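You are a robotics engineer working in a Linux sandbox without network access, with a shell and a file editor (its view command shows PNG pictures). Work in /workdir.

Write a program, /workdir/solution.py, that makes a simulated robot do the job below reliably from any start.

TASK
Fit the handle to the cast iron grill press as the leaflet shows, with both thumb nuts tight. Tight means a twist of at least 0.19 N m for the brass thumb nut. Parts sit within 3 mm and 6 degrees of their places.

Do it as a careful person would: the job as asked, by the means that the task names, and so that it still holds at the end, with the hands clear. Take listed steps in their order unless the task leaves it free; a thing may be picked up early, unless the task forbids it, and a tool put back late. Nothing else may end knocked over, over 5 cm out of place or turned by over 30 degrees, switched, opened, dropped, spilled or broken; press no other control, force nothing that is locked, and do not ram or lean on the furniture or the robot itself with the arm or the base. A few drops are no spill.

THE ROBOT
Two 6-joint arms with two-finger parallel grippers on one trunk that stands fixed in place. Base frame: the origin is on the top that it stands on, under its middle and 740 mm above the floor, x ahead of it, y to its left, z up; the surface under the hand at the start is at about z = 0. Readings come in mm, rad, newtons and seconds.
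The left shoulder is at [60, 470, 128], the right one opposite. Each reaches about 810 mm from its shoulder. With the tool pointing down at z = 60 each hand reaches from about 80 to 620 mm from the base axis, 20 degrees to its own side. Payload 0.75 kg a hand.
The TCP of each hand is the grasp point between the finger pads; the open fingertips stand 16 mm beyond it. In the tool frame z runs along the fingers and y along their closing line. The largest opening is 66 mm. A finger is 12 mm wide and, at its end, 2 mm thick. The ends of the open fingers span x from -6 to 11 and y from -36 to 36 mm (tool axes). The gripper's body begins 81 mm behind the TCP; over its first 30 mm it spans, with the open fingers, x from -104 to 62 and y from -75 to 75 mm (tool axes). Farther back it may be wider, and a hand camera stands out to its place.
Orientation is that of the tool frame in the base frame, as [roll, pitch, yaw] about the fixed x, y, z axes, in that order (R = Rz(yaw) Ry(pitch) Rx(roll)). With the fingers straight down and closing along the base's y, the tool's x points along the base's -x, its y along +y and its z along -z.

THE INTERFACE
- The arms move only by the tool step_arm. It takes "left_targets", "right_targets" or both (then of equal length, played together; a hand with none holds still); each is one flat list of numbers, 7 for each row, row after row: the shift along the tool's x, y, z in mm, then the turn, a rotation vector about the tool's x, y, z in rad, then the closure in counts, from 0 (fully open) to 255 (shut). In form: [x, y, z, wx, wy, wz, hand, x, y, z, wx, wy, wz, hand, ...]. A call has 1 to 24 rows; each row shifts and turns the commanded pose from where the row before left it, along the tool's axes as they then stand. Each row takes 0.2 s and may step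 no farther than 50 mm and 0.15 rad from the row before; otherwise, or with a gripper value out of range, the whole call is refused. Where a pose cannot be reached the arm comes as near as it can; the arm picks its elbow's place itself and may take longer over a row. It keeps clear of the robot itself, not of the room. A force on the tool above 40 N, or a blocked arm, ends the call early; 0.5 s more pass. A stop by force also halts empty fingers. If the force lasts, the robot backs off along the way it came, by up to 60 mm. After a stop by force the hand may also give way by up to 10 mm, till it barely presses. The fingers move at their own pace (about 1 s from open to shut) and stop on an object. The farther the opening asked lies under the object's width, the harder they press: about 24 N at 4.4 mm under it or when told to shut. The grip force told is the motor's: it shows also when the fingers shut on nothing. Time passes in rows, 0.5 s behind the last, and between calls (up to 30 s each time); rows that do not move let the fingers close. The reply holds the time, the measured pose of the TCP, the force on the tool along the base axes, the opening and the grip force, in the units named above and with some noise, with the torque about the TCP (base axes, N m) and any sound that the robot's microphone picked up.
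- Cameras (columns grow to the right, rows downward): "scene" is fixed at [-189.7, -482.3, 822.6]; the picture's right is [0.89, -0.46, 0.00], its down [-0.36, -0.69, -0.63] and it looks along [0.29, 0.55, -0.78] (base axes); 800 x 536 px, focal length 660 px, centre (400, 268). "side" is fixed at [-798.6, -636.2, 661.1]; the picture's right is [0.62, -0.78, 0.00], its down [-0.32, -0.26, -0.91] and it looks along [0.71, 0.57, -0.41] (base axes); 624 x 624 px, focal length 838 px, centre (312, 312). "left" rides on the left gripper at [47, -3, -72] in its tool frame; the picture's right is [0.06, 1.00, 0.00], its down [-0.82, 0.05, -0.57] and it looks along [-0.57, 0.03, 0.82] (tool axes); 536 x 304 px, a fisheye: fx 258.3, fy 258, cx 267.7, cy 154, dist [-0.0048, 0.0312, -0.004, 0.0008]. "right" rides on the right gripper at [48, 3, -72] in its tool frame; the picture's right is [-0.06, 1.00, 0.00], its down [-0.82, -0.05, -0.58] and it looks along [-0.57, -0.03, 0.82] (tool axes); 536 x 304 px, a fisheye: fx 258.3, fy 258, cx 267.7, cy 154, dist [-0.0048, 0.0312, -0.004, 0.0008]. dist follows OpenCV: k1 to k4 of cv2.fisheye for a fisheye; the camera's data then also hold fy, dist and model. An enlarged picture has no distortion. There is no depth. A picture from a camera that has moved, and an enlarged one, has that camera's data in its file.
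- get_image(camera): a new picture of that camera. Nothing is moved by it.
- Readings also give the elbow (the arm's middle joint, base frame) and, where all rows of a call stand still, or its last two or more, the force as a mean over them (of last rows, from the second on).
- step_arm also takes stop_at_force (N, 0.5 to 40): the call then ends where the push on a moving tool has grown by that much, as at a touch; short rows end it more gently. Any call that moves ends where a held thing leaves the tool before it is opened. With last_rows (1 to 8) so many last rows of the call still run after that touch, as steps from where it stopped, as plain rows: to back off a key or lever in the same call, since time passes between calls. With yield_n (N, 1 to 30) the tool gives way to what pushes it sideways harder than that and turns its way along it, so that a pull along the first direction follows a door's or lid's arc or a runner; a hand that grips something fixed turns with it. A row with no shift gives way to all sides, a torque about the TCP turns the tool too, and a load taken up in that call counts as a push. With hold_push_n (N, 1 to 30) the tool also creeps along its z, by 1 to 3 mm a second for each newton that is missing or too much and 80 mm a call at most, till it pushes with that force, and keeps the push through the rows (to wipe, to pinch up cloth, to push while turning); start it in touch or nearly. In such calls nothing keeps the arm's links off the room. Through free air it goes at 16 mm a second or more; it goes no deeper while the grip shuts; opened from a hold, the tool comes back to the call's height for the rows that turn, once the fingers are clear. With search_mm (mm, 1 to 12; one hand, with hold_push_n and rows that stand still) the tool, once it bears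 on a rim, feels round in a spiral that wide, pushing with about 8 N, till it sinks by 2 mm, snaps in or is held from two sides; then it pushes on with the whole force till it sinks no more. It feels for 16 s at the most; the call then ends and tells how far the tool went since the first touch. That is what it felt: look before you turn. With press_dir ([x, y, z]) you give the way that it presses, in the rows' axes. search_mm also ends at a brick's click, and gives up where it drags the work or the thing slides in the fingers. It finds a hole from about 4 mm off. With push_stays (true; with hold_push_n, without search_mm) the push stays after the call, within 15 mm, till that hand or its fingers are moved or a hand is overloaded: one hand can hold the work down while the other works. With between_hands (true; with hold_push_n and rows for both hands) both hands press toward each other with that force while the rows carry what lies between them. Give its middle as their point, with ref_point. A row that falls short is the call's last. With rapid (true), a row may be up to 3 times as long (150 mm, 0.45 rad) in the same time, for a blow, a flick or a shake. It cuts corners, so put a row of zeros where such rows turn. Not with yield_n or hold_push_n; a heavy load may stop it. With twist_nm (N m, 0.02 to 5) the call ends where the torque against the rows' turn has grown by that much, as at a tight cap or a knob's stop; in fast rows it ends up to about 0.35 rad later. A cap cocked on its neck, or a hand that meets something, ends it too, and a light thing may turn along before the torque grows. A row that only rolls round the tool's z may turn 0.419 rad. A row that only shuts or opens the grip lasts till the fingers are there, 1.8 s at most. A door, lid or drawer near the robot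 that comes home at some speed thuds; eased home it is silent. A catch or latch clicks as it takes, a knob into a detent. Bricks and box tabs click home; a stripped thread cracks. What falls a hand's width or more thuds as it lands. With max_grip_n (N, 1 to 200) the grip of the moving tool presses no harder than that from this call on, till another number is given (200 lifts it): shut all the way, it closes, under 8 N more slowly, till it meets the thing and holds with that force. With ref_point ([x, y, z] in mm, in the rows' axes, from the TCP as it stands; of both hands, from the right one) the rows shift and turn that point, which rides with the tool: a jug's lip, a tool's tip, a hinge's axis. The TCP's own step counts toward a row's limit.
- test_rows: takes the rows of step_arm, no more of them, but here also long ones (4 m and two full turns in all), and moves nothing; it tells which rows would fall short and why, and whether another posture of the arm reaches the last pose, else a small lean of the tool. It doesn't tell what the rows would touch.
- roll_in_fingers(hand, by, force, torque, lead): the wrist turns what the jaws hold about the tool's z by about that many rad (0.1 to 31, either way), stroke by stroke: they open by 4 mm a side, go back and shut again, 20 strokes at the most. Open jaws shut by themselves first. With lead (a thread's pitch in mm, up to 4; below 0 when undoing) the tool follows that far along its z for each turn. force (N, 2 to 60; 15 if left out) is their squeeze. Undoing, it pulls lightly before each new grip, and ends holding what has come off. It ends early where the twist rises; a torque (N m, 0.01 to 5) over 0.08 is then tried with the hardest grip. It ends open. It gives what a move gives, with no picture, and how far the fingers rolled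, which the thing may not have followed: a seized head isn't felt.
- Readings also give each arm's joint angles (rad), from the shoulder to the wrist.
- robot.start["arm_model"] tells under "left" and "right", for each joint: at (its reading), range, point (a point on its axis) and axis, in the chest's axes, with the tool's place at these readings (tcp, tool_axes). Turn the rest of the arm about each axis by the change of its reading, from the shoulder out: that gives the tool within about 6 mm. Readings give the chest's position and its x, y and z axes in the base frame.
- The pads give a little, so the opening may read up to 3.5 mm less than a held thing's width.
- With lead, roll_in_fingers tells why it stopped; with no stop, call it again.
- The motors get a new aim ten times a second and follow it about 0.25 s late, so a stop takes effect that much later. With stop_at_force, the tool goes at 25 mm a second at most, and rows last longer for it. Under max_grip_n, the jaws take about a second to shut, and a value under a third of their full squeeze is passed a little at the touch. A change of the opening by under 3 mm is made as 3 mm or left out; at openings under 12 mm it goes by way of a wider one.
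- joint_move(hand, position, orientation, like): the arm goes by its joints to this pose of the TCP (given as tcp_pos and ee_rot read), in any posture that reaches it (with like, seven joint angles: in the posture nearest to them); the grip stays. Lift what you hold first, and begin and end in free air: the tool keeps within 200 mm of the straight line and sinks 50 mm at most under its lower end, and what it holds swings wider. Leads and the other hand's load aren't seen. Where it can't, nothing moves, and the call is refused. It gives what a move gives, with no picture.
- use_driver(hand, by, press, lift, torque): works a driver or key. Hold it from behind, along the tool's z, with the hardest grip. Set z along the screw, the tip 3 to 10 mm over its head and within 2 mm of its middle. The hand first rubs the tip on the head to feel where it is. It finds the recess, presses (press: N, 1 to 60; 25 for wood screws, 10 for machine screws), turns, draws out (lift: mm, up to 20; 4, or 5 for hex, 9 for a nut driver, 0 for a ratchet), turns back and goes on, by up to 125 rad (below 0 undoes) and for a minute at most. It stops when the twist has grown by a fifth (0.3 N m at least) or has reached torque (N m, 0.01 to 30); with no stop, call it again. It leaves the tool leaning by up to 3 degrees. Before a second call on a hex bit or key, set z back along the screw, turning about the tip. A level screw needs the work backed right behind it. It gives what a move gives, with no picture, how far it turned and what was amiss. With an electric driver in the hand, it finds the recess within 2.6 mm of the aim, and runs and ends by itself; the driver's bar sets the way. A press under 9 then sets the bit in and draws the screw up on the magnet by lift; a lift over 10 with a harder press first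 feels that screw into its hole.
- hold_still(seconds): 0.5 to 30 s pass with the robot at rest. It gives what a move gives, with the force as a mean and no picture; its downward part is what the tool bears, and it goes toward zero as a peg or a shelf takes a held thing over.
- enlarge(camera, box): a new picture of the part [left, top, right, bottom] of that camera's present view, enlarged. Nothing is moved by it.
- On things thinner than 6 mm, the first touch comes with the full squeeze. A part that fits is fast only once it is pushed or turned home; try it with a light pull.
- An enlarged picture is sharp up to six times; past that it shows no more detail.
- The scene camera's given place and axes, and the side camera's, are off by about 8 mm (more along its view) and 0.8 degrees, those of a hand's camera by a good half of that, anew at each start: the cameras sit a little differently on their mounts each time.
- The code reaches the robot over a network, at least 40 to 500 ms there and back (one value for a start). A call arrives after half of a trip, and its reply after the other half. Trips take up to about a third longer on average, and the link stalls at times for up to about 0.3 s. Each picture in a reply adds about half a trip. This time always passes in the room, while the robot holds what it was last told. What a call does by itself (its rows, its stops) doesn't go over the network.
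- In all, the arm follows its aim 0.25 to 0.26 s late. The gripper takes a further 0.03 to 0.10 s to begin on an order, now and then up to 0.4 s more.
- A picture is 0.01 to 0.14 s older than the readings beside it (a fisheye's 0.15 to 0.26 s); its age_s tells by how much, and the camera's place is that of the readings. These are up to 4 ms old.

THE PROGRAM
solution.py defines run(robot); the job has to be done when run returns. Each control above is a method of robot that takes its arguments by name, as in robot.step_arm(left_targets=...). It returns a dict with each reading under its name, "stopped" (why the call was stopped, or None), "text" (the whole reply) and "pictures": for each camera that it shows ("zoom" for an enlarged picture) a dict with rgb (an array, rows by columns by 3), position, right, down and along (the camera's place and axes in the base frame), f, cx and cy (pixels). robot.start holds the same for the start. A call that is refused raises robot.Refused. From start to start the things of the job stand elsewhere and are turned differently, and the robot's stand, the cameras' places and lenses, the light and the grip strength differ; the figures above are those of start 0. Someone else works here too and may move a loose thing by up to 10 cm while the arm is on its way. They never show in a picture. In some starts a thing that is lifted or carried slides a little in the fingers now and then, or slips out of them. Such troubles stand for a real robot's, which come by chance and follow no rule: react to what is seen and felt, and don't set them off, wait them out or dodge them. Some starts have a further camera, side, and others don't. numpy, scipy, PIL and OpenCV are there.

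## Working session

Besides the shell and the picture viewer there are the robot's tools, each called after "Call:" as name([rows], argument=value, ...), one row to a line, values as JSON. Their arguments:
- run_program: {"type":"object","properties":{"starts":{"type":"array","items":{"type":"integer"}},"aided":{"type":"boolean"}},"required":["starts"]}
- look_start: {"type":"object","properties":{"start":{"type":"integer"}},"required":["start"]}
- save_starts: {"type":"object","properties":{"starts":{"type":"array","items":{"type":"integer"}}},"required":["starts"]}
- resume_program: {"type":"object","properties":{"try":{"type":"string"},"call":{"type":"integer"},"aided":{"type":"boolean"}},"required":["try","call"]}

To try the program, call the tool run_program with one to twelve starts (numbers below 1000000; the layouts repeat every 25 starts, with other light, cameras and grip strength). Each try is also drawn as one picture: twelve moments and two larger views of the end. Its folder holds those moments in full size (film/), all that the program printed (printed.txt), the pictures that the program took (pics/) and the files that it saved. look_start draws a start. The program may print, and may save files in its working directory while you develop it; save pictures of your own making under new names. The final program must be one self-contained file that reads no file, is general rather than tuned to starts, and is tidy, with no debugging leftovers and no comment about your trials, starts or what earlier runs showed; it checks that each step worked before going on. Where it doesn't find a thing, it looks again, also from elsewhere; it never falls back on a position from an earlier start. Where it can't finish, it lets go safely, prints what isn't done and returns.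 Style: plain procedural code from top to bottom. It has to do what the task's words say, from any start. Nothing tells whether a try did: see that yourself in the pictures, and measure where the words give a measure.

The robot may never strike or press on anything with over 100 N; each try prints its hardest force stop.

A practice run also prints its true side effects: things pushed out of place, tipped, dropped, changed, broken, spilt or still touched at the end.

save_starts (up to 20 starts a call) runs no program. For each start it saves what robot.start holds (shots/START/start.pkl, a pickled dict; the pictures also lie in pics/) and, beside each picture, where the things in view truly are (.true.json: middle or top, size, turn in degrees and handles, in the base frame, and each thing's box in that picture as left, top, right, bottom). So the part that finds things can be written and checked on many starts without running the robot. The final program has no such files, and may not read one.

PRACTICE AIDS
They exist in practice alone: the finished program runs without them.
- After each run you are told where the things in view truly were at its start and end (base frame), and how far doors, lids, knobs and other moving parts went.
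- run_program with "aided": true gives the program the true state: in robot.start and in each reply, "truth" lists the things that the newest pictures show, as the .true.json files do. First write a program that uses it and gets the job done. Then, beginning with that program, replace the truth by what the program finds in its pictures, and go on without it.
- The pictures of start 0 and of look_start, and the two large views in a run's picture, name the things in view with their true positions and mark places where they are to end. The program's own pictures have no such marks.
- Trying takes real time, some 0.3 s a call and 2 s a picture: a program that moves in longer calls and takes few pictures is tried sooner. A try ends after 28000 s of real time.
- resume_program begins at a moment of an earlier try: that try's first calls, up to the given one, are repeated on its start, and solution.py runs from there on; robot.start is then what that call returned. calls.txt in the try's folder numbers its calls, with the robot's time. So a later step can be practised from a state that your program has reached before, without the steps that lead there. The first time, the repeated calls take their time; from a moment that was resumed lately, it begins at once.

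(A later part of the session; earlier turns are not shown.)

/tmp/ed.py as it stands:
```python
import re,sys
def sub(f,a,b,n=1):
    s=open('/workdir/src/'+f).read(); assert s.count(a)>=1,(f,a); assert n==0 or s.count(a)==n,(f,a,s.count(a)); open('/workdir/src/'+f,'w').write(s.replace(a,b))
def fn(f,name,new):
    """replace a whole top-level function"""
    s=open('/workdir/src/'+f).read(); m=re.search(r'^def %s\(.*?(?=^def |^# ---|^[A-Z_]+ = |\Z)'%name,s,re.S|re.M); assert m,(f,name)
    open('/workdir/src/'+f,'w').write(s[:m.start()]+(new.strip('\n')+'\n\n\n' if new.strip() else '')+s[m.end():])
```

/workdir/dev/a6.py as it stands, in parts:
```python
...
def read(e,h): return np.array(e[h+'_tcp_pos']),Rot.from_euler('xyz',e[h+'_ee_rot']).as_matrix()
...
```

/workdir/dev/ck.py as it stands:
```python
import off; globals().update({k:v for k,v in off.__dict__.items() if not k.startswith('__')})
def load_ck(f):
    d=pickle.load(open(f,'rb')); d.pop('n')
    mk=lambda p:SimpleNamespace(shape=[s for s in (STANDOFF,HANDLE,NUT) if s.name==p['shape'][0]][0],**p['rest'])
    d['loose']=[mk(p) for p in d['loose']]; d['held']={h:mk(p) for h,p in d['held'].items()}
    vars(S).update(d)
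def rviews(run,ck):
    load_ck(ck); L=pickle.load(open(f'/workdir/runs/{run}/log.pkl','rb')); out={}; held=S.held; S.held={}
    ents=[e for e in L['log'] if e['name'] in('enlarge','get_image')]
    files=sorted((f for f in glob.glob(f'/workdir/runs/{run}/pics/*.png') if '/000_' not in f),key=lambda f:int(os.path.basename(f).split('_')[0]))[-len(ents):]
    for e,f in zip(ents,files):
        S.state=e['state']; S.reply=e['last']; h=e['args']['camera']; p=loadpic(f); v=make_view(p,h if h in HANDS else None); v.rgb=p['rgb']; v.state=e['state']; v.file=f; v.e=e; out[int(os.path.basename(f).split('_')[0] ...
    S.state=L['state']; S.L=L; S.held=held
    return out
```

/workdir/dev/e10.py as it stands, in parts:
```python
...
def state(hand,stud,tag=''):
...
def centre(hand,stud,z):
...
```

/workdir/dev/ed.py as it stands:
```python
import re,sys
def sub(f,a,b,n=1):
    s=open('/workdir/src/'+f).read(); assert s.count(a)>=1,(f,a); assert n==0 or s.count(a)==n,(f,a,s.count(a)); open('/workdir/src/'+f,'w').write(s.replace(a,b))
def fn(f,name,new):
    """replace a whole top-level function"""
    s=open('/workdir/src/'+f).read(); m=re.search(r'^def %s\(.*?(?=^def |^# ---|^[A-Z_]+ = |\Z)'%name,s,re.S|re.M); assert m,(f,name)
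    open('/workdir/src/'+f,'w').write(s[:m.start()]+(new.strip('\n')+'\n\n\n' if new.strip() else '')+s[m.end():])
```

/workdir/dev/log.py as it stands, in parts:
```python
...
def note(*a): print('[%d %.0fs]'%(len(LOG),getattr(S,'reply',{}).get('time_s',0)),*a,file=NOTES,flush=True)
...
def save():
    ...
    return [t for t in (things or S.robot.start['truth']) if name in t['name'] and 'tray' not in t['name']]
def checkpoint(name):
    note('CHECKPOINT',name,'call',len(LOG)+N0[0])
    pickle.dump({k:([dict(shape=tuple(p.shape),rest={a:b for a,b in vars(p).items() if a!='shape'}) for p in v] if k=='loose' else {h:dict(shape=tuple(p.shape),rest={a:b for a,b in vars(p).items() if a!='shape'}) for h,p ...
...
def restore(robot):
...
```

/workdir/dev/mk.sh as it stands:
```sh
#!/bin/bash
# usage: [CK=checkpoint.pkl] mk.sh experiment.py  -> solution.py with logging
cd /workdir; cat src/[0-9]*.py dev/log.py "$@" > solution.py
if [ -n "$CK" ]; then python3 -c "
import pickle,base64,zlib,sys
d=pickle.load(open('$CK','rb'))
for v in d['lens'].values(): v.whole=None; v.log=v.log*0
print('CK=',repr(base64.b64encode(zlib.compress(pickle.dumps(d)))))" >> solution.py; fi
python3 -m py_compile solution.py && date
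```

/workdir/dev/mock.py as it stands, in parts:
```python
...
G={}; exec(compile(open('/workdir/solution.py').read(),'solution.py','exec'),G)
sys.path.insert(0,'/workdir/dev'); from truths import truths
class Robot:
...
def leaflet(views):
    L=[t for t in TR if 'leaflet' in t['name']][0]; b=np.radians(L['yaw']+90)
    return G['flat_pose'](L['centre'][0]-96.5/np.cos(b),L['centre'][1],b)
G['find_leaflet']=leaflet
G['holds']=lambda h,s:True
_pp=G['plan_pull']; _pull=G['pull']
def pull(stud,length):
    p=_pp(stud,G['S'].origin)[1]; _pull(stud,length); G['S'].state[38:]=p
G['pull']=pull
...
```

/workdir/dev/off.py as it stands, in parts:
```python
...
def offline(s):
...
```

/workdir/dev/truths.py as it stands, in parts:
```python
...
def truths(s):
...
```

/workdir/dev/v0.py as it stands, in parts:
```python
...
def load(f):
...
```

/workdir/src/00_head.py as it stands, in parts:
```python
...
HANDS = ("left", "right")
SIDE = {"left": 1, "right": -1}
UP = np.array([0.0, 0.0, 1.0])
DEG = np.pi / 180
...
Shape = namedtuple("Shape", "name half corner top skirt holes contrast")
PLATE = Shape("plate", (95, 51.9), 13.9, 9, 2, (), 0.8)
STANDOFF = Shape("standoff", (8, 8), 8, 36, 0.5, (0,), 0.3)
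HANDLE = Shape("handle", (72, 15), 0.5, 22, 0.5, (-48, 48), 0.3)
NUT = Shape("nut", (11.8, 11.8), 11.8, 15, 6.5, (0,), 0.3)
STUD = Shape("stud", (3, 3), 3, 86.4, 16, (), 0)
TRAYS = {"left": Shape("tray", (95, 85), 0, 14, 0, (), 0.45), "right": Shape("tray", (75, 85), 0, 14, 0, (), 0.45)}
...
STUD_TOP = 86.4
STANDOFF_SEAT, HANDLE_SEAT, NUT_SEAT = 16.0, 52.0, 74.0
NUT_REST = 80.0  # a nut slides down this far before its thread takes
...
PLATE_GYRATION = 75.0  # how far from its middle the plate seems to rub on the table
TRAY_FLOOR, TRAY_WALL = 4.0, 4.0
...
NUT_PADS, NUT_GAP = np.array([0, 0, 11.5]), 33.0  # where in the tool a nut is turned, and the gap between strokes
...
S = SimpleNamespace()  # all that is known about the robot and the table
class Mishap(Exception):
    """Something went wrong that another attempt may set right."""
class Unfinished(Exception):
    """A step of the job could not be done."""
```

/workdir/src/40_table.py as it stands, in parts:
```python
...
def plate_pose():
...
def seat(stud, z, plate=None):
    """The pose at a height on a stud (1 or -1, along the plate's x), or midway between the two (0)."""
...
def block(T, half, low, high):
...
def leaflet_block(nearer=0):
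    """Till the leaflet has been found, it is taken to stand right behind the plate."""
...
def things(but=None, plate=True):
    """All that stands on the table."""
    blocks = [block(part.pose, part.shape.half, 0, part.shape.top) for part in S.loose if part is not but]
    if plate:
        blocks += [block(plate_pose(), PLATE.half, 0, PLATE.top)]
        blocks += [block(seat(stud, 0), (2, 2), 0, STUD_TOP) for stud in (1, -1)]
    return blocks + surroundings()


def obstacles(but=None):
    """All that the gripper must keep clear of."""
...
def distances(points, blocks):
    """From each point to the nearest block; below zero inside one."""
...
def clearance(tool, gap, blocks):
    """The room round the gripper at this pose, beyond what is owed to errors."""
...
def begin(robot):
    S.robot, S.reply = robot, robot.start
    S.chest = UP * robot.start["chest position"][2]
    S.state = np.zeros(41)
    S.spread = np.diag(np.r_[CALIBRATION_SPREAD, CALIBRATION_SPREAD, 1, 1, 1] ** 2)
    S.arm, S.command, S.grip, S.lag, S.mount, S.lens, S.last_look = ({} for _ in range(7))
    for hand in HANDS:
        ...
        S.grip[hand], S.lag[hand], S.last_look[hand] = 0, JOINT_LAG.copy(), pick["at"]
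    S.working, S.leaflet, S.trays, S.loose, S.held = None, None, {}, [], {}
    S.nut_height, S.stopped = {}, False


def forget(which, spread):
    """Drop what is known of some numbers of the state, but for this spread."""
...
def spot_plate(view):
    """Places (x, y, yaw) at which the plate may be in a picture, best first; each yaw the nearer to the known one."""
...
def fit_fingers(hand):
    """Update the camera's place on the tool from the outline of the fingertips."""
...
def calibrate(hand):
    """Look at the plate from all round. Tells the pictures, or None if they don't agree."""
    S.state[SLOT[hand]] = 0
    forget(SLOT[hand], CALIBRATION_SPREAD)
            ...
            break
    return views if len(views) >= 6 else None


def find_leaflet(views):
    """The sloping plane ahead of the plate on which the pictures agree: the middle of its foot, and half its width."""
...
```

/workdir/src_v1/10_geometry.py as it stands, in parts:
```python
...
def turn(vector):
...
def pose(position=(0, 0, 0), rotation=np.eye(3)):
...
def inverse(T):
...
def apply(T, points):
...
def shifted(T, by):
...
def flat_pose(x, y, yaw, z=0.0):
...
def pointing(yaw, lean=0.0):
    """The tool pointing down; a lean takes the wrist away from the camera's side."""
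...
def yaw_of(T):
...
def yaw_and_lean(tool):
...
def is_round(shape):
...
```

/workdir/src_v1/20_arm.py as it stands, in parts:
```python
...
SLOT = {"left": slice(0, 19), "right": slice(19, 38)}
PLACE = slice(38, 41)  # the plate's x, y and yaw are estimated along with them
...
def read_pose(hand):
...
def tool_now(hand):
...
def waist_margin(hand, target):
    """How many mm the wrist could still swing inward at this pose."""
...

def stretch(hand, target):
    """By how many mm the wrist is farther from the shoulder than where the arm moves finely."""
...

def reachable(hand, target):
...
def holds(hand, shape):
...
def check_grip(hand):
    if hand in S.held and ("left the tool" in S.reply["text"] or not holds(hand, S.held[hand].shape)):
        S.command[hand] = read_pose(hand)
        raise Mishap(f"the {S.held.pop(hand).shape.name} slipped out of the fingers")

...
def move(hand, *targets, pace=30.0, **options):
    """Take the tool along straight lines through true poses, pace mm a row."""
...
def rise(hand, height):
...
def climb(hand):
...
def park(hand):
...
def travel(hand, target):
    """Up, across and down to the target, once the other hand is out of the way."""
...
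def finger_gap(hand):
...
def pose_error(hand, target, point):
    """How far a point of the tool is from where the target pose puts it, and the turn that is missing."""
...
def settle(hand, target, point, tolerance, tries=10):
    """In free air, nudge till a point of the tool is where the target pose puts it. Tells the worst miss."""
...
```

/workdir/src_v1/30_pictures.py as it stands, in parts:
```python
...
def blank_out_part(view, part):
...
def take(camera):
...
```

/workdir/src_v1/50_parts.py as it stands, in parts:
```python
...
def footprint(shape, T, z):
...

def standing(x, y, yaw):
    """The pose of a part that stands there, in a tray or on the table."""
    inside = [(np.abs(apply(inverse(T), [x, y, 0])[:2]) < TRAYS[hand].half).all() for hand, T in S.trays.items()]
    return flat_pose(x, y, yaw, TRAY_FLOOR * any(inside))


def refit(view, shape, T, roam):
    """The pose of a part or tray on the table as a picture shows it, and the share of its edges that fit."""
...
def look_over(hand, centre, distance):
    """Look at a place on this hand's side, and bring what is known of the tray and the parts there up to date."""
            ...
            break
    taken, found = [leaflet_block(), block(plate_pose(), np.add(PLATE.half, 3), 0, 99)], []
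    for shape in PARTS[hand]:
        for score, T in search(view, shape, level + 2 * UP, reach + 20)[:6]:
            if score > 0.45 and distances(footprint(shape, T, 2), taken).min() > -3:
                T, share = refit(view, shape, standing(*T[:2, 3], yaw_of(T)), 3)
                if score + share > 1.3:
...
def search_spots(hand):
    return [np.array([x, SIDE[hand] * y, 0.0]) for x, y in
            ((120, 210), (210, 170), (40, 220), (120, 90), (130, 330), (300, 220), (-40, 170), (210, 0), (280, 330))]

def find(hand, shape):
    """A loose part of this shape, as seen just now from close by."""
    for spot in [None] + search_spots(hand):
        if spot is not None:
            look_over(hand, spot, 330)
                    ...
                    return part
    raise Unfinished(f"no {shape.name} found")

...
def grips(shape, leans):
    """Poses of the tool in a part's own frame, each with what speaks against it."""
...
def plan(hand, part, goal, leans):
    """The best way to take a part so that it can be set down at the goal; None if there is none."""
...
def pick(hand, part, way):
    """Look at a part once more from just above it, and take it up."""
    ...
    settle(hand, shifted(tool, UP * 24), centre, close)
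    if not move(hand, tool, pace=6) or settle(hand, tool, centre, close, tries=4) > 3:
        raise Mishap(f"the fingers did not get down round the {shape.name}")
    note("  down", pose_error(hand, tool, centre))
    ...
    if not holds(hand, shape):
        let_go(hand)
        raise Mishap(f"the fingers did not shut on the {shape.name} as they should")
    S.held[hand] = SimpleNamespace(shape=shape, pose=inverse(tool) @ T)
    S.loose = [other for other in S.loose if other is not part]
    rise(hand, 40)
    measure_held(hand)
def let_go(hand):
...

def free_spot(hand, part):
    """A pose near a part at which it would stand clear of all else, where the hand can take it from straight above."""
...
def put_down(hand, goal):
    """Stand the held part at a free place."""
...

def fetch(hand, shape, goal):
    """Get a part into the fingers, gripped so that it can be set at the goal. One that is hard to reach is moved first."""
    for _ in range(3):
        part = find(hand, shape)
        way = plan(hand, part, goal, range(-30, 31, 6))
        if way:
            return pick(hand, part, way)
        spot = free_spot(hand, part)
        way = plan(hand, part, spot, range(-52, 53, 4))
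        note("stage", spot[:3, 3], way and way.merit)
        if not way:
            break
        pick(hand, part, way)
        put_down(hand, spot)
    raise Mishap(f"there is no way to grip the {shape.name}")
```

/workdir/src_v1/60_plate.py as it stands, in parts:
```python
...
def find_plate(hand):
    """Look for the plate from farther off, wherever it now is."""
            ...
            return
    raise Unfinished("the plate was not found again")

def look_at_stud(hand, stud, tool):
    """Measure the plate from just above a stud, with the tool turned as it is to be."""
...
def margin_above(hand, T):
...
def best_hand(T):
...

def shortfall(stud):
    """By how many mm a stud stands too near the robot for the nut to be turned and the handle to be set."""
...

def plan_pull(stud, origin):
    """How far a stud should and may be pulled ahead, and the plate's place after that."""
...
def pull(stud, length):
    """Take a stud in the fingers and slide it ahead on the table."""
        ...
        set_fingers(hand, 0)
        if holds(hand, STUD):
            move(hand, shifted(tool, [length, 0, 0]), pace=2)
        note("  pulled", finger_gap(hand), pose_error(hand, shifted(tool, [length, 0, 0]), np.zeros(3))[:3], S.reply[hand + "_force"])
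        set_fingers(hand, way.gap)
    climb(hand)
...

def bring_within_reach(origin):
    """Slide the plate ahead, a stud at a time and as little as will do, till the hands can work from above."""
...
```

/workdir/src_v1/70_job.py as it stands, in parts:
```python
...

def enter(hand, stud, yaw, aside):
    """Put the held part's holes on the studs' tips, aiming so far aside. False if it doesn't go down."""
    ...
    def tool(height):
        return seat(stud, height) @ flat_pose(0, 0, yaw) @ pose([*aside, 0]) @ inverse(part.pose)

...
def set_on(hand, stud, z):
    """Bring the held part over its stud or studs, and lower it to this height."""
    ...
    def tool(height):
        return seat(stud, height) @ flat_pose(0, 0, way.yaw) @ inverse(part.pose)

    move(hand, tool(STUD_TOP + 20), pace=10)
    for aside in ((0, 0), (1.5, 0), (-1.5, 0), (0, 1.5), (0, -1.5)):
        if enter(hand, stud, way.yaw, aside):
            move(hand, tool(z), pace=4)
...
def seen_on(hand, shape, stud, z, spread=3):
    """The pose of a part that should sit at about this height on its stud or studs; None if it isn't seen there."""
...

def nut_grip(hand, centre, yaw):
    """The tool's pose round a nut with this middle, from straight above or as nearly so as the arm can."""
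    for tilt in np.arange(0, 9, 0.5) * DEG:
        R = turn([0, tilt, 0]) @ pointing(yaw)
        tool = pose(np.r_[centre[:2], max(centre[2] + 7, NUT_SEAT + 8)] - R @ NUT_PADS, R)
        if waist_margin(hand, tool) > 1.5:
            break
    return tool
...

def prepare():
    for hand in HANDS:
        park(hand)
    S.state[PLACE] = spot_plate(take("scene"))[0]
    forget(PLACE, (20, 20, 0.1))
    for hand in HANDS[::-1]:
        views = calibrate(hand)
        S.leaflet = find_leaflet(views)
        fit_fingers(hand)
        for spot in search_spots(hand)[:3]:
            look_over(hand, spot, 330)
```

```bash
cd /workdir && cat > /tmp/p2.py <<'E'
import sys; sys.path.insert(0,'/workdir/dev')
from ed import *
fn('60_plate.py','shortfall','''
def shortfall(place):
    """By how many mm the plate would stand too near the robot for the nuts to be turned and the handle to be set."""
    plate = flat_pose(*place)
    nuts = [6 - margin_above(best_hand(T), T) for T in (seat(1, 0, plate), seat(-1, 0, plate))]
    handle = 3 - max(waist_margin("left", plate @ pose(rotation=pointing(0, lean * DEG))) for lean in (15, -15))
    return np.linalg.norm(np.maximum([*nuts, handle / 2], 0))


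def pulls(place, stud, blocks):
    """The lengths by which a stud may be pulled ahead, each with the plate's place after it."""
    def room(place):
        return distances(footprint(PLATE, flat_pose(*place), 4), blocks).min()

    least, arm = min(room(place), 6), stud * HANDLE.holes[1]
    for length in range(0, 46, 3):
        yield length, place
        across = np.array([-np.sin(place[2]), np.cos(place[2])])
        spin = arm * across[0] / (arm ** 2 + PLATE_GYRATION ** 2)
        place = place + 3 * np.r_[[1, 0] - spin * arm * across, spin]
        if room(place) < least or np.hypot(*(place - S.origin)[:2]) > 45 or abs(place - S.origin)[2] > 22 * DEG:
            return
''')
fn('60_plate.py','plan_pull','''
def plan_pull():
    """The stud and the length of the first of the two pulls that help most; None if none would help."""
    place, blocks = S.state[PLACE], things(plate=False)
    plans = [(shortfall(end) + 0.02 * (first + second), stud, first) for stud in (1, -1)
             for first, between in pulls(place, stud, blocks) if first > 3
             for second, end in pulls(between, -stud, blocks)]
    return min(plans)[1:] if plans and min(plans)[0] < shortfall(place) - 2.5 else None
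''')
sub('60_plate.py','''        if holds(hand, STUD):
            move(hand, shifted(tool, [length, 0, 0]), pace=2)
        note("  pulled", finger_gap(hand), pose_error(hand, shifted(tool, [length, 0, 0]), np.zeros(3))[:3], S.reply[hand + "_force"])
''','''        lead = 7
        while holds(hand, STUD) and lead < 17:
            move(hand, shifted(tool, [length + lead, 0, 0]), pace=2)
            short = tool[0, 3] + length - tool_now(hand)[0, 3]
            note("  pulled", lead, finger_gap(hand), pose_error(hand, shifted(tool, [length, 0, 0]), np.zeros(3))[:3], S.reply[hand + "_force"])
            if short < 2:
                break
            lead += short
''')
fn('60_plate.py','bring_within_reach','''
def bring_within_reach():
    """Slide the plate ahead, a stud at a time and as little as will do, till the hands can work from above."""
    for _ in range(5):
        best = plan_pull()
        note("reach", round(shortfall(S.state[PLACE]), 1), S.state[PLACE] - S.origin, best, [round(margin_above(best_hand(seat(s, 0)), seat(s, 0))) for s in (1, -1)])
        if best is None:
            return
        pull(*best)
''')
E
python3 /tmp/p2.py && cat > /tmp/lay.py <<'E'
import sys,time; sys.path.insert(0,'/workdir/dev')
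from ck import *
def setup(n):
    offline(n); TR=truths(n); T={t['name']:t for t in TR}
    p=T['grill press plate']; S.state[PLACE]=[*p['centre'][:2],np.radians(p['yaw'])]; S.origin=S.state[PLACE].copy()
    L=T.get('grill press leaflet') or {'centre':[{20:400,21:367,22:390,23:400,24:400}[n],-50],'yaw':-90}
    b=np.radians(L['yaw']+90); foot=np.array(L['centre'][:2])-96.5*np.array([np.cos(b),np.sin(b)]); S.leaflet=(flat_pose(*foot,b),235)
    for t in TR:
        if 'tray' in t['name']: S.trays['left' if 'handle' in t['name'] else 'right']=flat_pose(*t['centre'][:2],np.radians(t['yaw']))
    for t in TR:
        for sh in (HANDLE,STANDOFF,NUT):
            if sh.name in t['name'] and 'tray' not in t['name']: S.loose.append(SimpleNamespace(shape=sh,pose=flat_pose(*t['centre'][:2],np.radians(t['yaw']),t['foot_top_z'][0]),score=2))
if __name__=='__main__':
  for n in range(int(sys.argv[1]),25,2):
    for off in (0,1.3):
        setup(n); sg=1
        for h in HANDS:
            m=margin_above(h,plate_pose()); S.state[SLOT[h]][0]=off*DEG
            if margin_above(h,plate_pose())>m: S.state[SLOT[h]][0]*=-1
        seq=[]; t=time.time()
        for _ in range(5):
            b=plan_pull()
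            if b is None: break
            seq.append(b); S.state[PLACE]=dict(pulls(S.state[PLACE].copy(),b[0],things(plate=False)))[b[1]]
        d=S.state[PLACE]-S.origin; t=time.time()-t
        part=[p for p in S.loose if p.shape is HANDLE][0]; S.loose=[p for p in S.loose if p.shape is not STANDOFF]
        way=plan('left',part,seat(0,HANDLE_SEAT),range(-30,31,6))
        print(n,off,seq,'moved',round(np.hypot(*d[:2])),round(d[2]/DEG),'studs',[round(margin_above(best_hand(seat(s,0)),seat(s,0))) for s in (1,-1)],'midL',round(margin_above('left',plate_pose())),'handle',way and (round(way.merit,1),np.degrees(yaw_and_lean(way.tool)).round()),round(t,1))
E
cp /tmp/lay.py dev/lay.py; (OMP_NUM_THREADS=1 python3 dev/lay.py 0 > /tmp/a.txt 2>&1 & OMP_NUM_THREADS=1 python3 dev/lay.py 1 > /tmp/b.txt 2>&1; wait); sort -n /tmp/a.txt /tmp/b.txt | sed 's/np.float64//; s/array//'
```

```text
0 0 [(-1, 12)] moved 9 -4 studs [16, 7] midL -6 handle ((3.5), ([87., 12.])) 1.3
0 1.3 [(-1, 21)] moved 15 -7 studs [10, 5] midL -12 handle ((3.5), ([ 87., -18.])) 1.2
1 0 [] moved 0 0 studs [34, 23] midL 9 handle ((3.9), ([-11.,  12.])) 0.3
1 1.3 [] moved 0 0 studs [25, 12] midL -3 handle ((3.9), ([-11.,  12.])) 0.4
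2 0 [(-1, 45)] moved 32 -15 studs [4, 6] midL -17 handle ((3.5), ([86., 18.])) 0.9
2 1.3 [(1, 18), (-1, 45)] moved 45 -9 studs [13, 2] midL -17 handle ((3.5), ([86., 18.])) 1.4
3 0 [(-1, 45), (-1, 9)] moved 38 -19 studs [20, 11] midL -16 handle ((3.5), ([-88.,  24.])) 1.0
3 1.3 [(-1, 45), (-1, 18)] moved 45 -22 studs [15, 9] midL -22 handle ((3.5), ([-88.,  24.])) 0.9
4 0 [(1, 27), (-1, 36)] moved 45 -3 studs [0, -2] midL -16 handle ((1.6), ([-90., -18.])) 1.1
4 1.3 [(1, 24), (-1, 39)] moved 45 -5 studs [-12, -10] midL -28 handle None 1.2
5 0 [(-1, 9), (1, 30)] moved 28 7 studs [5, 6] midL 0 handle ((3.5), ([-90., -18.])) 1.7
5 1.3 [(1, 39), (-1, 15)] moved 39 8 studs [6, 6] midL 0 handle ((3.5), ([-90., -18.])) 1.0
6 0 [(-1, 45), (-1, 9)] moved 38 -19 studs [10, 8] midL -20 handle ((3.5), ([89., 18.])) 0.9
6 1.3 [(-1, 45), (1, 6), (-1, 12)] moved 45 -18 studs [8, 2] midL -26 handle ((3.5), ([-91.,  24.])) 1.0
7 0 [(-1, 36)] moved 27 -12 studs [49, 5] midL 4 handle ((3.5), ([-88., -18.])) 0.8
7 1.3 [(1, 6), (-1, 45)] moved 38 -13 studs [51, 7] midL 3 handle ((3.5), ([-88., -24.])) 1.1
8 0 [(-1, 9), (1, 21)] moved 22 4 studs [7, 5] midL -16 handle ((3.5), ([-87.,  18.])) 0.5
8 1.3 [(-1, 9), (1, 39)] moved 35 10 studs [15, 2] midL -15 handle ((3.5), ([-87.,  18.])) 0.5
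9 0 [(-1, 6)] moved 4 -2 studs [9, 5] midL -12 handle ((3.5), ([-90.,  18.])) 1.0
9 1.3 [(-1, 15), (1, 6)] moved 15 -3 studs [9, 6] midL -13 handle ((3.5), ([-90.,  18.])) 1.0
10 0 [(-1, 12)] moved 9 -4 studs [41, 7] midL -1 handle ((3.7), ([-62., -18.])) 0.8
10 1.3 [(-1, 21)] moved 15 -7 studs [36, 5] midL -7 handle ((3.7), ([-62.,  18.])) 0.7
11 0 [(-1, 36), (1, 6)] moved 31 -10 studs [7, 13] midL -23 handle ((3.6), ([-82.,  24.])) 0.9
11 1.3 [(-1, 45), (1, 9)] moved 40 -12 studs [5, 12] midL -27 handle ((3.6), ([-82.,  24.])) 1.0
12 0 [] moved 0 0 studs [72, 19] midL 18 handle ((3.5), ([-86., -24.])) 0.7
12 1.3 [] moved 0 0 studs [62, 8] midL 6 handle ((3.5), ([-86.,  -6.])) 0.7
13 0 [(-1, 42)] moved 30 -15 studs [13, 7] midL -13 handle ((3.5), ([-90.,  18.])) 1.0
13 1.3 [(-1, 45), (-1, 6)] moved 36 -18 studs [8, 5] midL -19 handle ((3.5), ([-90.,  18.])) 1.0
14 0 [(1, 9)] moved 7 3 studs [5, 28] midL -3 handle ((4.0), ([-2., 18.])) 0.7
14 1.3 [(1, 18)] moved 14 6 studs [5, 22] midL -8 handle ((4.0), ([-2., 18.])) 0.7
15 0 [(-1, 45), (-1, 6)] moved 36 -18 studs [22, 12] midL -16 handle ((3.6), ([-80.,  24.])) 0.9
15 1.3 [(-1, 45), (-1, 18)] moved 45 -22 studs [19, 13] midL -20 handle ((3.6), ([-80.,  24.])) 0.8
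16 0 [(-1, 9)] moved 6 -3 studs [33, 5] midL -1 handle ((3.5), ([-87., -18.])) 1.4
16 1.3 [(-1, 21)] moved 15 -7 studs [29, 6] midL -4 handle ((3.5), ([-87., -18.])) 1.2
17 0 [] moved 0 0 studs [88, 106] midL 78 handle ((-0.1), ([88., 18.])) 0.7
17 1.3 [] moved 0 0 studs [77, 96] midL 65 handle ((-0.1), ([88., 18.])) 0.7
18 0 [(-1, 6), (1, 27)] moved 25 7 studs [6, 10] midL -16 handle ((3.5), ([-90.,  18.])) 1.5
18 1.3 [(-1, 9), (-1, 6), (1, 33)] moved 37 6 studs [7, 11] midL -16 handle ((3.5), ([-90.,  18.])) 1.5
19 0 [(-1, 27), (-1, 6), (1, 24)] moved 42 -3 studs [7, 11] midL -12 handle ((3.5), ([89., 18.])) 1.1
19 1.3 [(1, 30), (-1, 33)] moved 45 -1 studs [3, 0] midL -22 handle ((3.5), ([89., 18.])) 0.9
20 0 [(-1, 30), (-1, 6)] moved 26 -12 studs [4, 8] midL -19 handle ((3.5), ([-90.,  18.])) 0.7
20 1.3 [(-1, 42), (1, 9)] moved 37 -11 studs [7, 7] midL -20 handle ((3.5), ([-90.,  18.])) 0.6
21 0 [(-1, 27), (1, 18)] moved 32 3 studs [6, 6] midL -8 handle ((3.5), ([-90., -18.])) 0.4
21 1.3 [(1, 21), (-1, 27)] moved 34 2 studs [0, -3] midL -16 handle ((3.5), ([-90., -18.])) 0.4
22 0 [(-1, 39)] moved 28 -13 studs [16, 6] midL -14 handle ((3.6), ([82., 18.])) 0.6
22 1.3 [(-1, 45), (-1, 6)] moved 36 -18 studs [12, 6] midL -18 handle ((3.6), ([82., 18.])) 0.6
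23 0 [] moved 0 0 studs [27, 19] midL -5 handle ((2.9), ([-104.,    6.])) 0.2
23 1.3 [] moved 0 0 studs [17, 10] midL -17 handle ((2.5), ([-104.,   18.])) 0.2
24 0 [(1, 6)] moved 5 2 studs [5, 27] midL -10 handle ((3.5), ([-87.,  24.])) 0.4
24 1.3 [(1, 15)] moved 12 5 studs [5, 20] midL -15 handle ((3.5), ([-87.,  12.])) 0.3
```

```bash
cd /workdir && cat > /tmp/p3.py <<'E'
import sys; sys.path.insert(0,'/workdir/dev')
from ed import *
sub('60_plate.py','[:2]) > 45 or','[:2]) > 46 or')
# arm
sub('20_arm.py','''        S.command[hand] = read_pose(hand)
        raise Mishap(f"the {S.held''','''        S.command[hand], S.dropped = read_pose(hand), tool_now(hand)[:3, 3] * [1, 1, 0]
        raise Mishap(f"the {S.held''')
sub('20_arm.py','''def stretch(hand, target):''','''def tipped(hand, tool, pivot, axis, most):
    """The least turn of the tool about a level axis through a pivot that lets the arm get there, up to most degrees."""
    for angle in np.arange(0, most + 0.1, 0.5) * DEG * np.sign(axis[1]):
        R = turn(axis * angle)
        change = pose(pivot - R @ pivot, R)
        if waist_margin(hand, change @ tool) > 2.5:
            break
    return change


def stretch(hand, target):''')
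# table
sub('40_table.py','''        blocks += [block(seat(stud, 0), (2, 2), 0, STUD_TOP) for stud in (1, -1)]
''','''        blocks += [block(seat(stud, 0), (2, 2), 0, STUD_TOP) for stud in (1, -1)]
        blocks += [block(seat(stud, z), shape.half, 0, shape.top) for shape, stud, z in S.mounted]
''')
sub('40_table.py','''    S.working, S.leaflet, S.trays, S.loose, S.held = None, None, {}, [], {}
    S.nut_height, S.stopped = {}, False
''','''    S.working, S.leaflet, S.dropped, S.stopped = None, None, None, False
    S.trays, S.held, S.nut_height = {}, {}, {}
    S.loose, S.mounted, S.tried, S.shunned = [], [], [], []
    S.cameras = [camera for camera in ("scene", "side", "right", "left") if camera in robot.start["pictures"]]
''')
# parts
fn('50_parts.py','standing','''
def standing(x, y, yaw):
    """The pose of a part that stands there: on the plate, in a tray or on the table."""
    floors = [(plate_pose(), PLATE, PLATE.top)] + [(T, TRAYS[hand], TRAY_FLOOR) for hand, T in S.trays.items()]
    heights = [z for T, shape, z in floors if (np.abs(apply(inverse(T), [x, y, 0])[:2]) < shape.half).all()]
    return flat_pose(x, y, yaw, max(heights, default=0))
''')
sub('50_parts.py','''    taken, found = [leaflet_block(), block(plate_pose(), np.add(PLATE.half, 3), 0, 99)], []
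''','''    for shape, stud, z in S.mounted:
        blank_out_part(view, SimpleNamespace(shape=shape, pose=inverse(tool_now(hand)) @ seat(stud, z)))
    taken, found = [leaflet_block()] + [block(seat(stud, 0), (8, 8), -10, 99) for stud in (1, -1)], []
''')
sub('50_parts.py','''standing(*T[:2, 3], yaw_of(T)), 3)''','''standing(*T[:2, 3], yaw_of(T)), 4)''')
sub('50_parts.py','''((120, 210), (210, 170), (40, 220), (120, 90), (130, 330), (300, 220), (-40, 170), (210, 0), (280, 330))]''',
'''((120, 210), (210, 170), (40, 220), (120, 90), (130, 330), (300, 220), (-40, 170), (210, 0), (300, 350),
             (190, -130))]''')
sub('50_parts.py','''    for spot in [None] + search_spots(hand):
''','''    spots, S.dropped = [S.dropped] + search_spots(hand), None
    for spot in spots:
''')
sub('50_parts.py','''raise Unfinished(f"no {shape.name} found")''','''raise Mishap(f"no {shape.name} was found")''')
fn('50_parts.py','stance','''
def stance(hand, shape, T, grip, blocks, spares=(7, 4.5, 3), tip=3):
    """The best way to have the open fingers round a part at pose T. The handle may be tipped by some degrees.

    Tells the room, the merit, the tool's pose, the gap, and how the part is turned from T as the tool has it.
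    """
    ways = []
    for yaw in np.arange(0, 360, 15 if is_round(shape) else 180) * DEG:
        lie = T @ flat_pose(0, 0, yaw)
        change = tipped(hand, lie @ grip, apply(T, UP * 0.6 * shape.top), T[:3, 0], 0 if is_round(shape) else tip)
        tool = change @ lie @ grip
        waist = waist_margin(hand, tool)
        cost = (0.3 * abs(yaw_and_lean(tool)[0]) + stretch(hand, tool) / 50 + 30 * np.linalg.norm(change[2, :2])
                + 3 * sum(np.linalg.norm((tool - other) * [30, 30, 30, 1]) < 12 for other in S.shunned))
        for spare in spares if waist > 1 else ():
            gap = 2 * (shape.half[1] + spare)
            room = min(waist / 2, clearance(tool, gap, blocks), spare - 1.5)
            ways.append(SimpleNamespace(room=room, merit=min(room, 4) - cost, tool=tool, gap=gap, grip=grip,
                                        turned=pose(rotation=(inverse(T) @ change @ lie)[:3, :3])))
    for way in sorted(ways, key=lambda way: -way.merit)[:12]:
        if reachable(hand, way.tool) and reachable(hand, shifted(way.tool, UP * 100)):
            return way
    return SimpleNamespace(room=-np.inf, merit=-np.inf)
''')
fn('50_parts.py','plan','''
def plan(hand, part, start, goal, lean):
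    """The best way to take a part at one pose so that it can be set down at another; None if there is none."""
    blocks, best, merit = obstacles(but=part), None, -np.inf
    for grip, cost in sorted(grips(part.shape, range(-lean, lean + 1, 6)), key=lambda choice: choice[1]):
        taking = stance(hand, part.shape, start, grip, blocks, tip=lean // 3)
        if taking.room > 0 and taking.merit + 3 - cost > merit:
            setting = stance(hand, part.shape, goal, grip, blocks, (4.5,))
            if setting.room > 0 and taking.merit + setting.merit - cost > merit:
                best, merit = taking, taking.merit + setting.merit - cost
        if merit > 6.9 - cost:
            break
    return best
''')
sub('50_parts.py','''    if not move(hand, tool, pace=6) or settle(hand, tool, centre, close, tries=4) > 3:
''','''    S.shunned.append(tool)
    if not move(hand, tool, pace=6) or settle(hand, tool, centre, close, tries=4) > 3:
''')
sub('50_parts.py','''        let_go(hand)
        raise Mishap(f"the fingers did not shut on the {shape.name} as they should")
    S.held[hand] = SimpleNamespace(shape=shape, pose=inverse(tool) @ T)
''','''        raise Mishap(f"the fingers did not shut on the {shape.name} as they should")
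    S.shunned.pop()
    S.held[hand] = SimpleNamespace(shape=shape, pose=inverse(way.grip))
''')
fn('50_parts.py','free_spot','''
def free_spot(hand, part, near):
    """A pose near another at which a part would stand clear of all else, and the hand can take it from above."""
    blocks = things(but=part)

    def merit(T):
        room = distances(footprint(part.shape, T, 3), blocks).min()
        return min(room, margin_above(hand, T), 28) - np.linalg.norm((T - near) * [30, 30, 30, 1]) / 20

    yaws = [yaw_of(near)] if is_round(part.shape) else yaw_of(near) + np.array([0, 30, -30, 60, -60, 90]) * DEG
    return max((standing(x, SIDE[hand] * y, yaw)
                for x, y, yaw in product(range(130, 300, 12), range(120, 330, 12), yaws)), key=merit)
''')
fn('50_parts.py','fetch','''
def fetch(hand, shape, goal):
    """Get a part into the fingers so that it can be set at the goal. One that is hard to reach is moved first."""
    for _ in range(3):
        part = find(hand, shape)
        way = plan(hand, part, part.pose, goal, 30)
        if way:
            return pick(hand, part, way)
        spot = free_spot(hand, part, part.pose)
        way = plan(hand, part, spot, goal, 30) and plan(hand, part, part.pose, spot, 54)
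        note("stage", spot[:3, 3], way and way.merit)
        if not way:
            break
        pick(hand, part, way)
        put_down(hand, spot)
    raise Mishap(f"there is no way to grip the {shape.name}")
''')
# job
sub('70_job.py','def enter(hand, stud, yaw, aside):','def enter(hand, stud, turned, aside):')
sub('70_job.py','flat_pose(0, 0, yaw) @ pose([*aside, 0])','turned @ pose([*aside, 0])')
sub('70_job.py','flat_pose(0, 0, way.yaw)','way.turned')
sub('70_job.py','enter(hand, stud, way.yaw, aside)','enter(hand, stud, way.turned, aside)')
fn('70_job.py','mount','''
def is_on(hand, shape, stud, z):
    """Look from above whether a part sits on its stud or studs."""
    forget(PLACE, (2, 2, 0.5 * DEG))
    if not look_at_stud(hand, stud, pose(rotation=pointing(0, 15 * DEG))):
        find_plate(hand)
        look_at_stud(hand, stud, pose(rotation=pointing(0, 15 * DEG)))
    return seen_on(hand, shape, stud, z) is not None


def mount(hand, shape, stud, z):
    """Set a part over a stud, or over both, to rest at this height. One that has slipped may already be there."""
    if (shape, stud) not in S.tried or not is_on(hand, shape, stud, z):
        fetch(hand, shape, seat(stud, z))
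        set_on(hand, stud, z)
        let_go(hand)
        rise(hand, 45)
        if seen_on(hand, shape, stud, z) is None:
            raise Mishap(f"the {shape.name} is not seen in its place")
    S.mounted.append((shape, stud, z))
''')
sub('70_job.py','''    move(hand, tool(STUD_TOP + 20), pace=10)
''','''    S.tried.append((part.shape, stud))
    move(hand, tool(STUD_TOP + 20), pace=10)
''')
fn('70_job.py','nut_grip','''
def nut_grip(hand, centre, yaw):
    """The tool's pose round a nut with this middle, from straight above or as nearly so as the arm can."""
    pads, R = np.r_[centre[:2], max(centre[2] + 7, NUT_SEAT + 8)], pointing(yaw)
    tool = pose(pads - R @ NUT_PADS, R)
    return tipped(hand, tool, pads, np.array([0, 1, 0]), 9) @ tool
''')
fn('70_job.py','persist','''
def leave_off():
    """Get the hand that is at work empty and clear of the table."""
    hand = S.working
    if hand in S.held:
        climb(hand)
        put_down(hand, free_spot(hand, S.held[hand], tool_now(hand) @ S.held[hand].pose))
    elif hand and S.grip[hand] == 255:
        let_go(hand)
    if hand:
        climb(hand)


def persist(step, *arguments):
    """Do a step, and begin it anew after a mishap."""
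    for attempt in range(8):
        try:
            if attempt:
                leave_off()
            return step(*arguments)
        except (Mishap, S.robot.Refused) as mishap:
            trouble = mishap
            note("MISHAP", mishap)
    raise Unfinished(trouble)
''')
fn('70_job.py','prepare','''
def prepare():
    """Find the plate, calibrate both hands by it, and look over the table. Each attempt begins with another camera."""
    for hand in HANDS:
        park(hand)
    camera = S.cameras.pop(0)
    S.cameras.append(camera)
    if camera in HANDS:
        travel(camera, pose([240, SIDE[camera] * 170, 300], pointing(SIDE[camera] * 70 * DEG)))
    places = spot_plate(take(camera))
    if not places:
        raise Mishap("the plate was not found")
    S.state[PLACE], S.leaflet, views = places[0], None, []
    forget(PLACE, (20, 20, 0.1))
    for hand in HANDS[::-1]:
        views += calibrate(hand)
        S.leaflet = find_leaflet(views)
        fit_fingers(hand)
        for spot in search_spots(hand)[:3]:
            look_over(hand, spot, 330)
    S.origin = S.state[PLACE].copy()


STEPS = [("find the plate", prepare), ("bring the plate within reach", bring_within_reach),
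         ("set the first standoff", mount, "left", STANDOFF, 1, STANDOFF_SEAT),
         ("set the second standoff", mount, "left", STANDOFF, -1, STANDOFF_SEAT),
         ("set the handle", mount, "left", HANDLE, 0, HANDLE_SEAT),
         ("set the first nut", mount, "right", NUT, 1, NUT_REST),
         ("set the second nut", mount, "right", NUT, -1, NUT_REST),
         ("tighten the first nut", screw_down, 1), ("tighten the second nut", screw_down, -1)]


def run(robot):
    begin(robot)
    left_to_do = list(STEPS)
    try:
        while left_to_do:
            persist(*left_to_do[0][1:])
            left_to_do.pop(0)
        print("The handle is fitted and both nuts are tight.")
    except Unfinished as trouble:
        print(f"Stopped because {trouble}. Not done:", ", ".join(step[0] for step in left_to_do))
    try:
        persist(leave_off)
        persist(park, S.working or "left")
    except Unfinished as trouble:
        print(f"The hand is not clear because {trouble}.")
''')
sub('40_table.py','''Tells the pictures, or None if they don't agree."""''','''Tells the pictures."""''')
sub('40_table.py','''    return views if len(views) >= 6 else None
''','''    if len(views) < 6:
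        raise Mishap("the pictures of the plate do not agree")
    return views
''')
sub('60_plate.py','raise Unfinished("the plate was not found again")','raise Mishap("the plate was not found again")')
E
python3 /tmp/p3.py
cat > dev/e13.py <<'E'
_persist=persist; _begin=begin
def persist(step,*a):
    import traceback
    try: _persist(step,*a)
    except Unfinished: raise
    except Exception:
        note(traceback.format_exc()); save(); raise
    for k,s in enumerate(STEPS):
        if s[1] is step and s[2:]==a: S.next=k+1; checkpoint('prep reach s1 s2 h n1 n2 t1 t2'.split()[k+9-len(STEPS)]); S.next=k+1+9-len(STEPS)
    if step is park: save()
def begin(robot):
    if 'arm_model' in robot.start and robot.start['time_s']<1: return _begin(robot)
    restore(robot); del STEPS[:len(S.mounted)+2 if len(S.mounted) or RESUME_PAST_REACH else 1]
RESUME_PAST_REACH=True
E
sed -i "s/way=plan('left',part,seat(0,HANDLE_SEAT),range(-30,31,6))/way=plan('left',part,part.pose,seat(0,HANDLE_SEAT),30)/" dev/lay.py
python3 - <<'E'
s=open('/workdir/dev/mock.py').read()
s=s.replace("""_pp=G['plan_pull']; _pull=G['pull']
def pull(stud,length):
    p=_pp(stud,G['S'].origin)[1]; _pull(stud,length); G['S'].state[38:]=p""","""_pull=G['pull']
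def pull(stud,length):
    p=dict(G['pulls'](G['S'].state[38:].copy(),stud,G['things'](plate=False)))[length]; _pull(stud,length); G['S'].state[38:]=p""")
s=s.replace("return G['flat_pose'](L['centre'][0]-96.5/np.cos(b),L['centre'][1],b)","return G['flat_pose'](L['centre'][0]-96.5/np.cos(b),L['centre'][1],b),235")
open('/workdir/dev/mock.py','w').write(s)
E
dev/mk.sh dev/e13.py; (timeout 400 python3 dev/mock.py 4 2>&1 | tail -5; grep -E "MISHAP|stage|pick|over|reach|screw" /tmp/mock/notes.txt | cut -c1-150| head -40)
```

```text
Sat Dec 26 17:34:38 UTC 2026
                                              ~~~~~~~~~~^^^^^^^^^^^^^^^^^^^^^^^^^^^^^^^^^^^^^^^^^^^^^^^^^^^^^^^^^^
  File "solution.py", line 1530, in checkpoint
    pickle.dump({k:([dict(shape=tuple(p.shape),rest={a:b for a,b in vars(p).items() if a!='shape'}) for p in v] if k=='loose' else {h:dict(shape=tuple(p.shape),rest={a:b for a,b in vars(p).items() if a!='shape'}) for h,p in v.items()} if k=='held' else v) for k,v in vars(S).items() if k not in('robot','reply')}|dict(n=len(LOG)+N0[0]),open('ck_%s.pkl'%name,'wb'))
    ~~~~~~~~~~~^^^^^^^^^^^^^^^^^^^^^^^^^^^^^^^^^^^^^^^^^^^^^^^^^^^^^^^^^^^^^^^^^^^^^^^^^^^^^^^^^^^^^^^^^^^^^^^^^^^^^^^^^^^^^^^^^^^^^^^^^^^^^^^^^^^^^^^^^^^^^^^^^^^^^^^^^^^^^^^^^^^^^^^^^^^^^^^^^^^^^^^^^^^^^^^^^^^^^^^^^^^^^^^^^^^^^^^^^^^^^^^^^^^^^^^^^^^^^^^^^^^^^^^^^^^^^^^^^^^^^^^^^^^^^^^^^^^^^^^^^^^^^^^^^^^^^^^^^^^^^^^^^^^^^^^^^^^^^^^^^^^^^^^^^^^^^^^^^^^^^^^^^^^^^
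_pickle.PicklingError: Can't pickle <class '__main__.Shape'>: attribute lookup Shape on __main__ failed
[75 0s] reach 90.5 [0. 0. 0.] (1, 30) [-53, -57]
[90 0s] reach 60.4 [21.4   0.9  -0.18] (-1, 33) [-23, -45]
[109 0s] reach 25.1 [44.96  1.97  0.02] None [-9, -13]
[109 0s] CHECKPOINT reach call 109
[119 0s] pick standoff 3.4 [2. 6.] 30 1 [0. 0. 0.]
[124 0s] over 3.0 3.0 [-0.29  6.  ]
```

```bash
cd /workdir && python3 - <<'E'
s=open('dev/log.py').read()
i=s.index('def checkpoint'); s=s[:i]+'''import copyreg
copyreg.pickle(Shape,lambda s:(slice,(tuple(s),)))
def unslice(v):
    if isinstance(v,slice) and isinstance(v.stop,tuple): return ([s for s in (STANDOFF,HANDLE,NUT) if tuple(s)==v.stop]+[Shape(*v.stop)])[0]
    if isinstance(v,(list,tuple)) and not isinstance(v,Shape): return type(v)(map(unslice,v))
    if isinstance(v,dict): return {k:unslice(x) for k,x in v.items()}
    if isinstance(v,SimpleNamespace): return SimpleNamespace(**unslice(vars(v)))
    return v
def checkpoint(name):
    note('CHECKPOINT',name,'call',len(LOG)+N0[0])
    pickle.dump({k:v for k,v in vars(S).items() if k not in('robot','reply')}|dict(n=len(LOG)+N0[0]),open('ck_%s.pkl'%name,'wb'))
N0=[0]
def restore(robot):
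    import base64,zlib; S.reply=robot.start
    d=unslice(pickle.loads(zlib.decompress(base64.b64decode(CK)))); N0[0]=d.pop('n')
    vars(S).update(d); S.robot=robot; S.reply=robot.start
'''
open('dev/log.py','w').write(s)
s=open('dev/ck.py').read()
a=s.index('def load_ck'); b=s.index('def rviews')
s=s[:a]+'''def unslice(v):
    if isinstance(v,slice) and isinstance(v.stop,tuple): return ([s for s in (STANDOFF,HANDLE,NUT) if tuple(s)==v.stop]+[Shape(*v.stop)])[0]
    if isinstance(v,(list,tuple)) and not isinstance(v,Shape): return type(v)(map(unslice,v))
    if isinstance(v,dict): return {k:unslice(x) for k,x in v.items()}
    if isinstance(v,SimpleNamespace): return SimpleNamespace(**unslice(vars(v)))
    return v
def load_ck(f):
    d=unslice(pickle.load(open(f,'rb'))); d.pop('n'); vars(S).update(d)
'''+s[b:]
open('dev/ck.py','w').write(s)
open('dev/e13.py','w').write('''_persist=persist; _begin=begin; ALL=list(STEPS)
def persist(step,*a):
    import traceback
    try: _persist(step,*a)
    except Unfinished: raise
    except Exception:
        note(traceback.format_exc()); save(); raise
    for k,s in enumerate(ALL):
        if s[1] is step and s[2:]==a: S.next=k+1; checkpoint('prep reach s1 s2 h n1 n2 t1 t2'.split()[k])
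    if step is park: save()
def begin(robot):
    if 'arm_model' in robot.start and robot.start['time_s']<1: return _begin(robot)
    restore(robot); del STEPS[:S.next]
''')
E
dev/mk.sh dev/e13.py; for n in 4 17; do (timeout 400 python3 dev/mock.py $n 2>&1 | tail -5 | cut -c1-200; grep -E "MISHAP|stage|pick|over|reach|screw" /tmp/mock/notes.txt | cut -c1-150| head -30); done
```

```text
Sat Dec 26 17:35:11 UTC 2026
Stopped because there is no way to grip the standoff. Not done: set the second standoff, set the handle, set the first nut, set the second nut, tighten the first nut, tighten the second nut
mock ran to its end after 130 moves
[75 0s] reach 90.5 [0. 0. 0.] (1, 30) [-53, -57]
[90 0s] reach 60.4 [21.4   0.9  -0.18] (-1, 33) [-23, -45]
[109 0s] reach 25.1 [44.96  1.97  0.02] None [-9, -13]
[109 0s] CHECKPOINT reach call 109
[119 0s] pick standoff 3.4 [2. 6.] 30 1 [0. 0. 0.]
[124 0s] over 3.0 3.0 [-0.29  6.  ]
[145 0s] stage [190. 156.   0.] None
[145 0s] MISHAP there is no way to grip the standoff
[149 0s] stage [190. 156.   0.] None
[149 0s] MISHAP there is no way to grip the standoff
[153 0s] stage [190. 156.   0.] None
[153 0s] MISHAP there is no way to grip the standoff
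[157 0s] stage [190. 156.   0.] None
[157 0s] MISHAP there is no way to grip the standoff
[161 0s] stage [190. 156.   0.] None
[161 0s] MISHAP there is no way to grip the standoff
[165 0s] stage [190. 156.   0.] None
[165 0s] MISHAP there is no way to grip the standoff
[169 0s] stage [190. 156.   0.] None
[169 0s] MISHAP there is no way to grip the standoff
[173 0s] stage [190. 156.   0.] None
[173 0s] MISHAP there is no way to grip the standoff
The handle is fitted and both nuts are tight.
mock ran to its end after 289 moves
[76 0s] reach 0.0 [0. 0. 0.] None [106, 110]
[76 0s] CHECKPOINT reach call 76
[83 0s] pick standoff 4.0 [-1.  0.] 30 1 [0. 0. 0.]
[88 0s] over 3.0 2.8 [-1.3  0. ]
[113 0s] pick standoff 3.9 [-19. -24.] 30 1 [0. 0. 0.]
[118 0s] over 3.0 2.4 [-61.3 -24. ]
[143 0s] pick handle -0.1 [88. 18.] 44 1 [0. 0. 0.]
[148 0s] over 3.0 2.5 [88.7 18. ]
[179 0s] pick nut 2.9 [ 14. -18.] 32.6 1 [0. 0. 0.]
[184 0s] over 3.0 2.2 [ 58.7 -18. ]
[209 0s] pick nut 4.0 [5. 0.] 37.6 1 [0. 0. 0.]
[214 0s] over 3.0 2.9 [-1.3  0. ]
[238 0s] screw left 1 [-0.  0.]
[339 0s] screw right -1 [-0.  0.]
```

```bash
cd /workdir && cat > /tmp/t.py <<'E'
import sys; sys.path.insert(0,'/workdir/dev')
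from lay import *
for n in range(25):
  for off in (0,1.3):
    setup(n)
    for h in HANDS:
        m=margin_above(h,plate_pose()); S.state[SLOT[h]][0]=off*DEG
        if margin_above(h,plate_pose())>m: S.state[SLOT[h]][0]*=-1
    for _ in range(5):
        b=plan_pull()
        if b is None: break
        S.state[PLACE]=dict(pulls(S.state[PLACE].copy(),b[0],things(plate=False)))[b[1]]
    out=[]
    for part in sorted(S.loose,key=lambda p:[STANDOFF,HANDLE,NUT].index(p.shape)):
        hand='right' if part.shape is NUT else 'left'; goal=seat(0,52) if part.shape is HANDLE else seat(1 if hand=='left' else -1,16 if hand=='left' else 80)
        if part.shape is HANDLE: S.loose=[p for p in S.loose if p.shape is not STANDOFF]
        way=plan(hand,part,part.pose,goal,30)
        if not way:
            spot=free_spot(hand,part,part.pose); a=plan(hand,part,spot,goal,30); b=plan(hand,part,part.pose,spot,54)
            out.append((part.shape.name,part.pose[:3,3].round().tolist(),round(margin_above(hand,part.pose)),'goal',bool(a),'stage',b and (round(float(b.merit),1),np.degrees(yaw_and_lean(b.tool)).round().tolist())))
    if out: print(n,off,out)
E
time python3 /tmp/t.py
```

```text
4 0 [('standoff', [-3.0, 155.0, 4.0], -141, 'goal', True, 'stage', None)]
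4 1.3 [('standoff', [-3.0, 155.0, 4.0], -148, 'goal', True, 'stage', None)]
7 0 [('nut', [67.0, -298.0, 4.0], -34, 'goal', True, 'stage', (2.1, [46.0, 36.0]))]
7 1.3 [('nut', [67.0, -298.0, 4.0], -38, 'goal', True, 'stage', (2.1, [46.0, 36.0]))]
8 0 [('standoff', [87.0, 291.0, 0.0], -17, 'goal', False, 'stage', (3.5, [-63.0, 30.0]))]
8 1.3 [('standoff', [87.0, 291.0, 0.0], -21, 'goal', False, 'stage', (2.3, [-48.0, 30.0]))]
9 0 [('standoff', [63.0, 289.0, 0.0], -41, 'goal', True, 'stage', (0.9, [-45.0, 30.0]))]
9 1.3 [('standoff', [63.0, 289.0, 0.0], -45, 'goal', True, 'stage', (0.9, [-45.0, 30.0]))]
15 0 [('standoff', [40.0, 126.0, 0.0], -103, 'goal', True, 'stage', (3.2, [-149.0, -36.0]))]
15 1.3 [('standoff', [40.0, 126.0, 0.0], -111, 'goal', True, 'stage', (3.1, [-164.0, -36.0]))]
19 0 [('standoff', [55.0, 282.0, 4.0], -50, 'goal', True, 'stage', (3.8, [-29.0, 36.0]))]
19 1.3 [('standoff', [55.0, 282.0, 4.0], -55, 'goal', True, 'stage', (0.8, [-29.0, 30.0]))]
22 0 [('nut', [53.0, -192.0, 4.0], -74, 'goal', True, 'stage', None)]
22 1.3 [('nut', [53.0, -192.0, 4.0], -80, 'goal', True, 'stage', None)]
real	3m15.302s
user	3m15.228s
sys	0m0.156s
```

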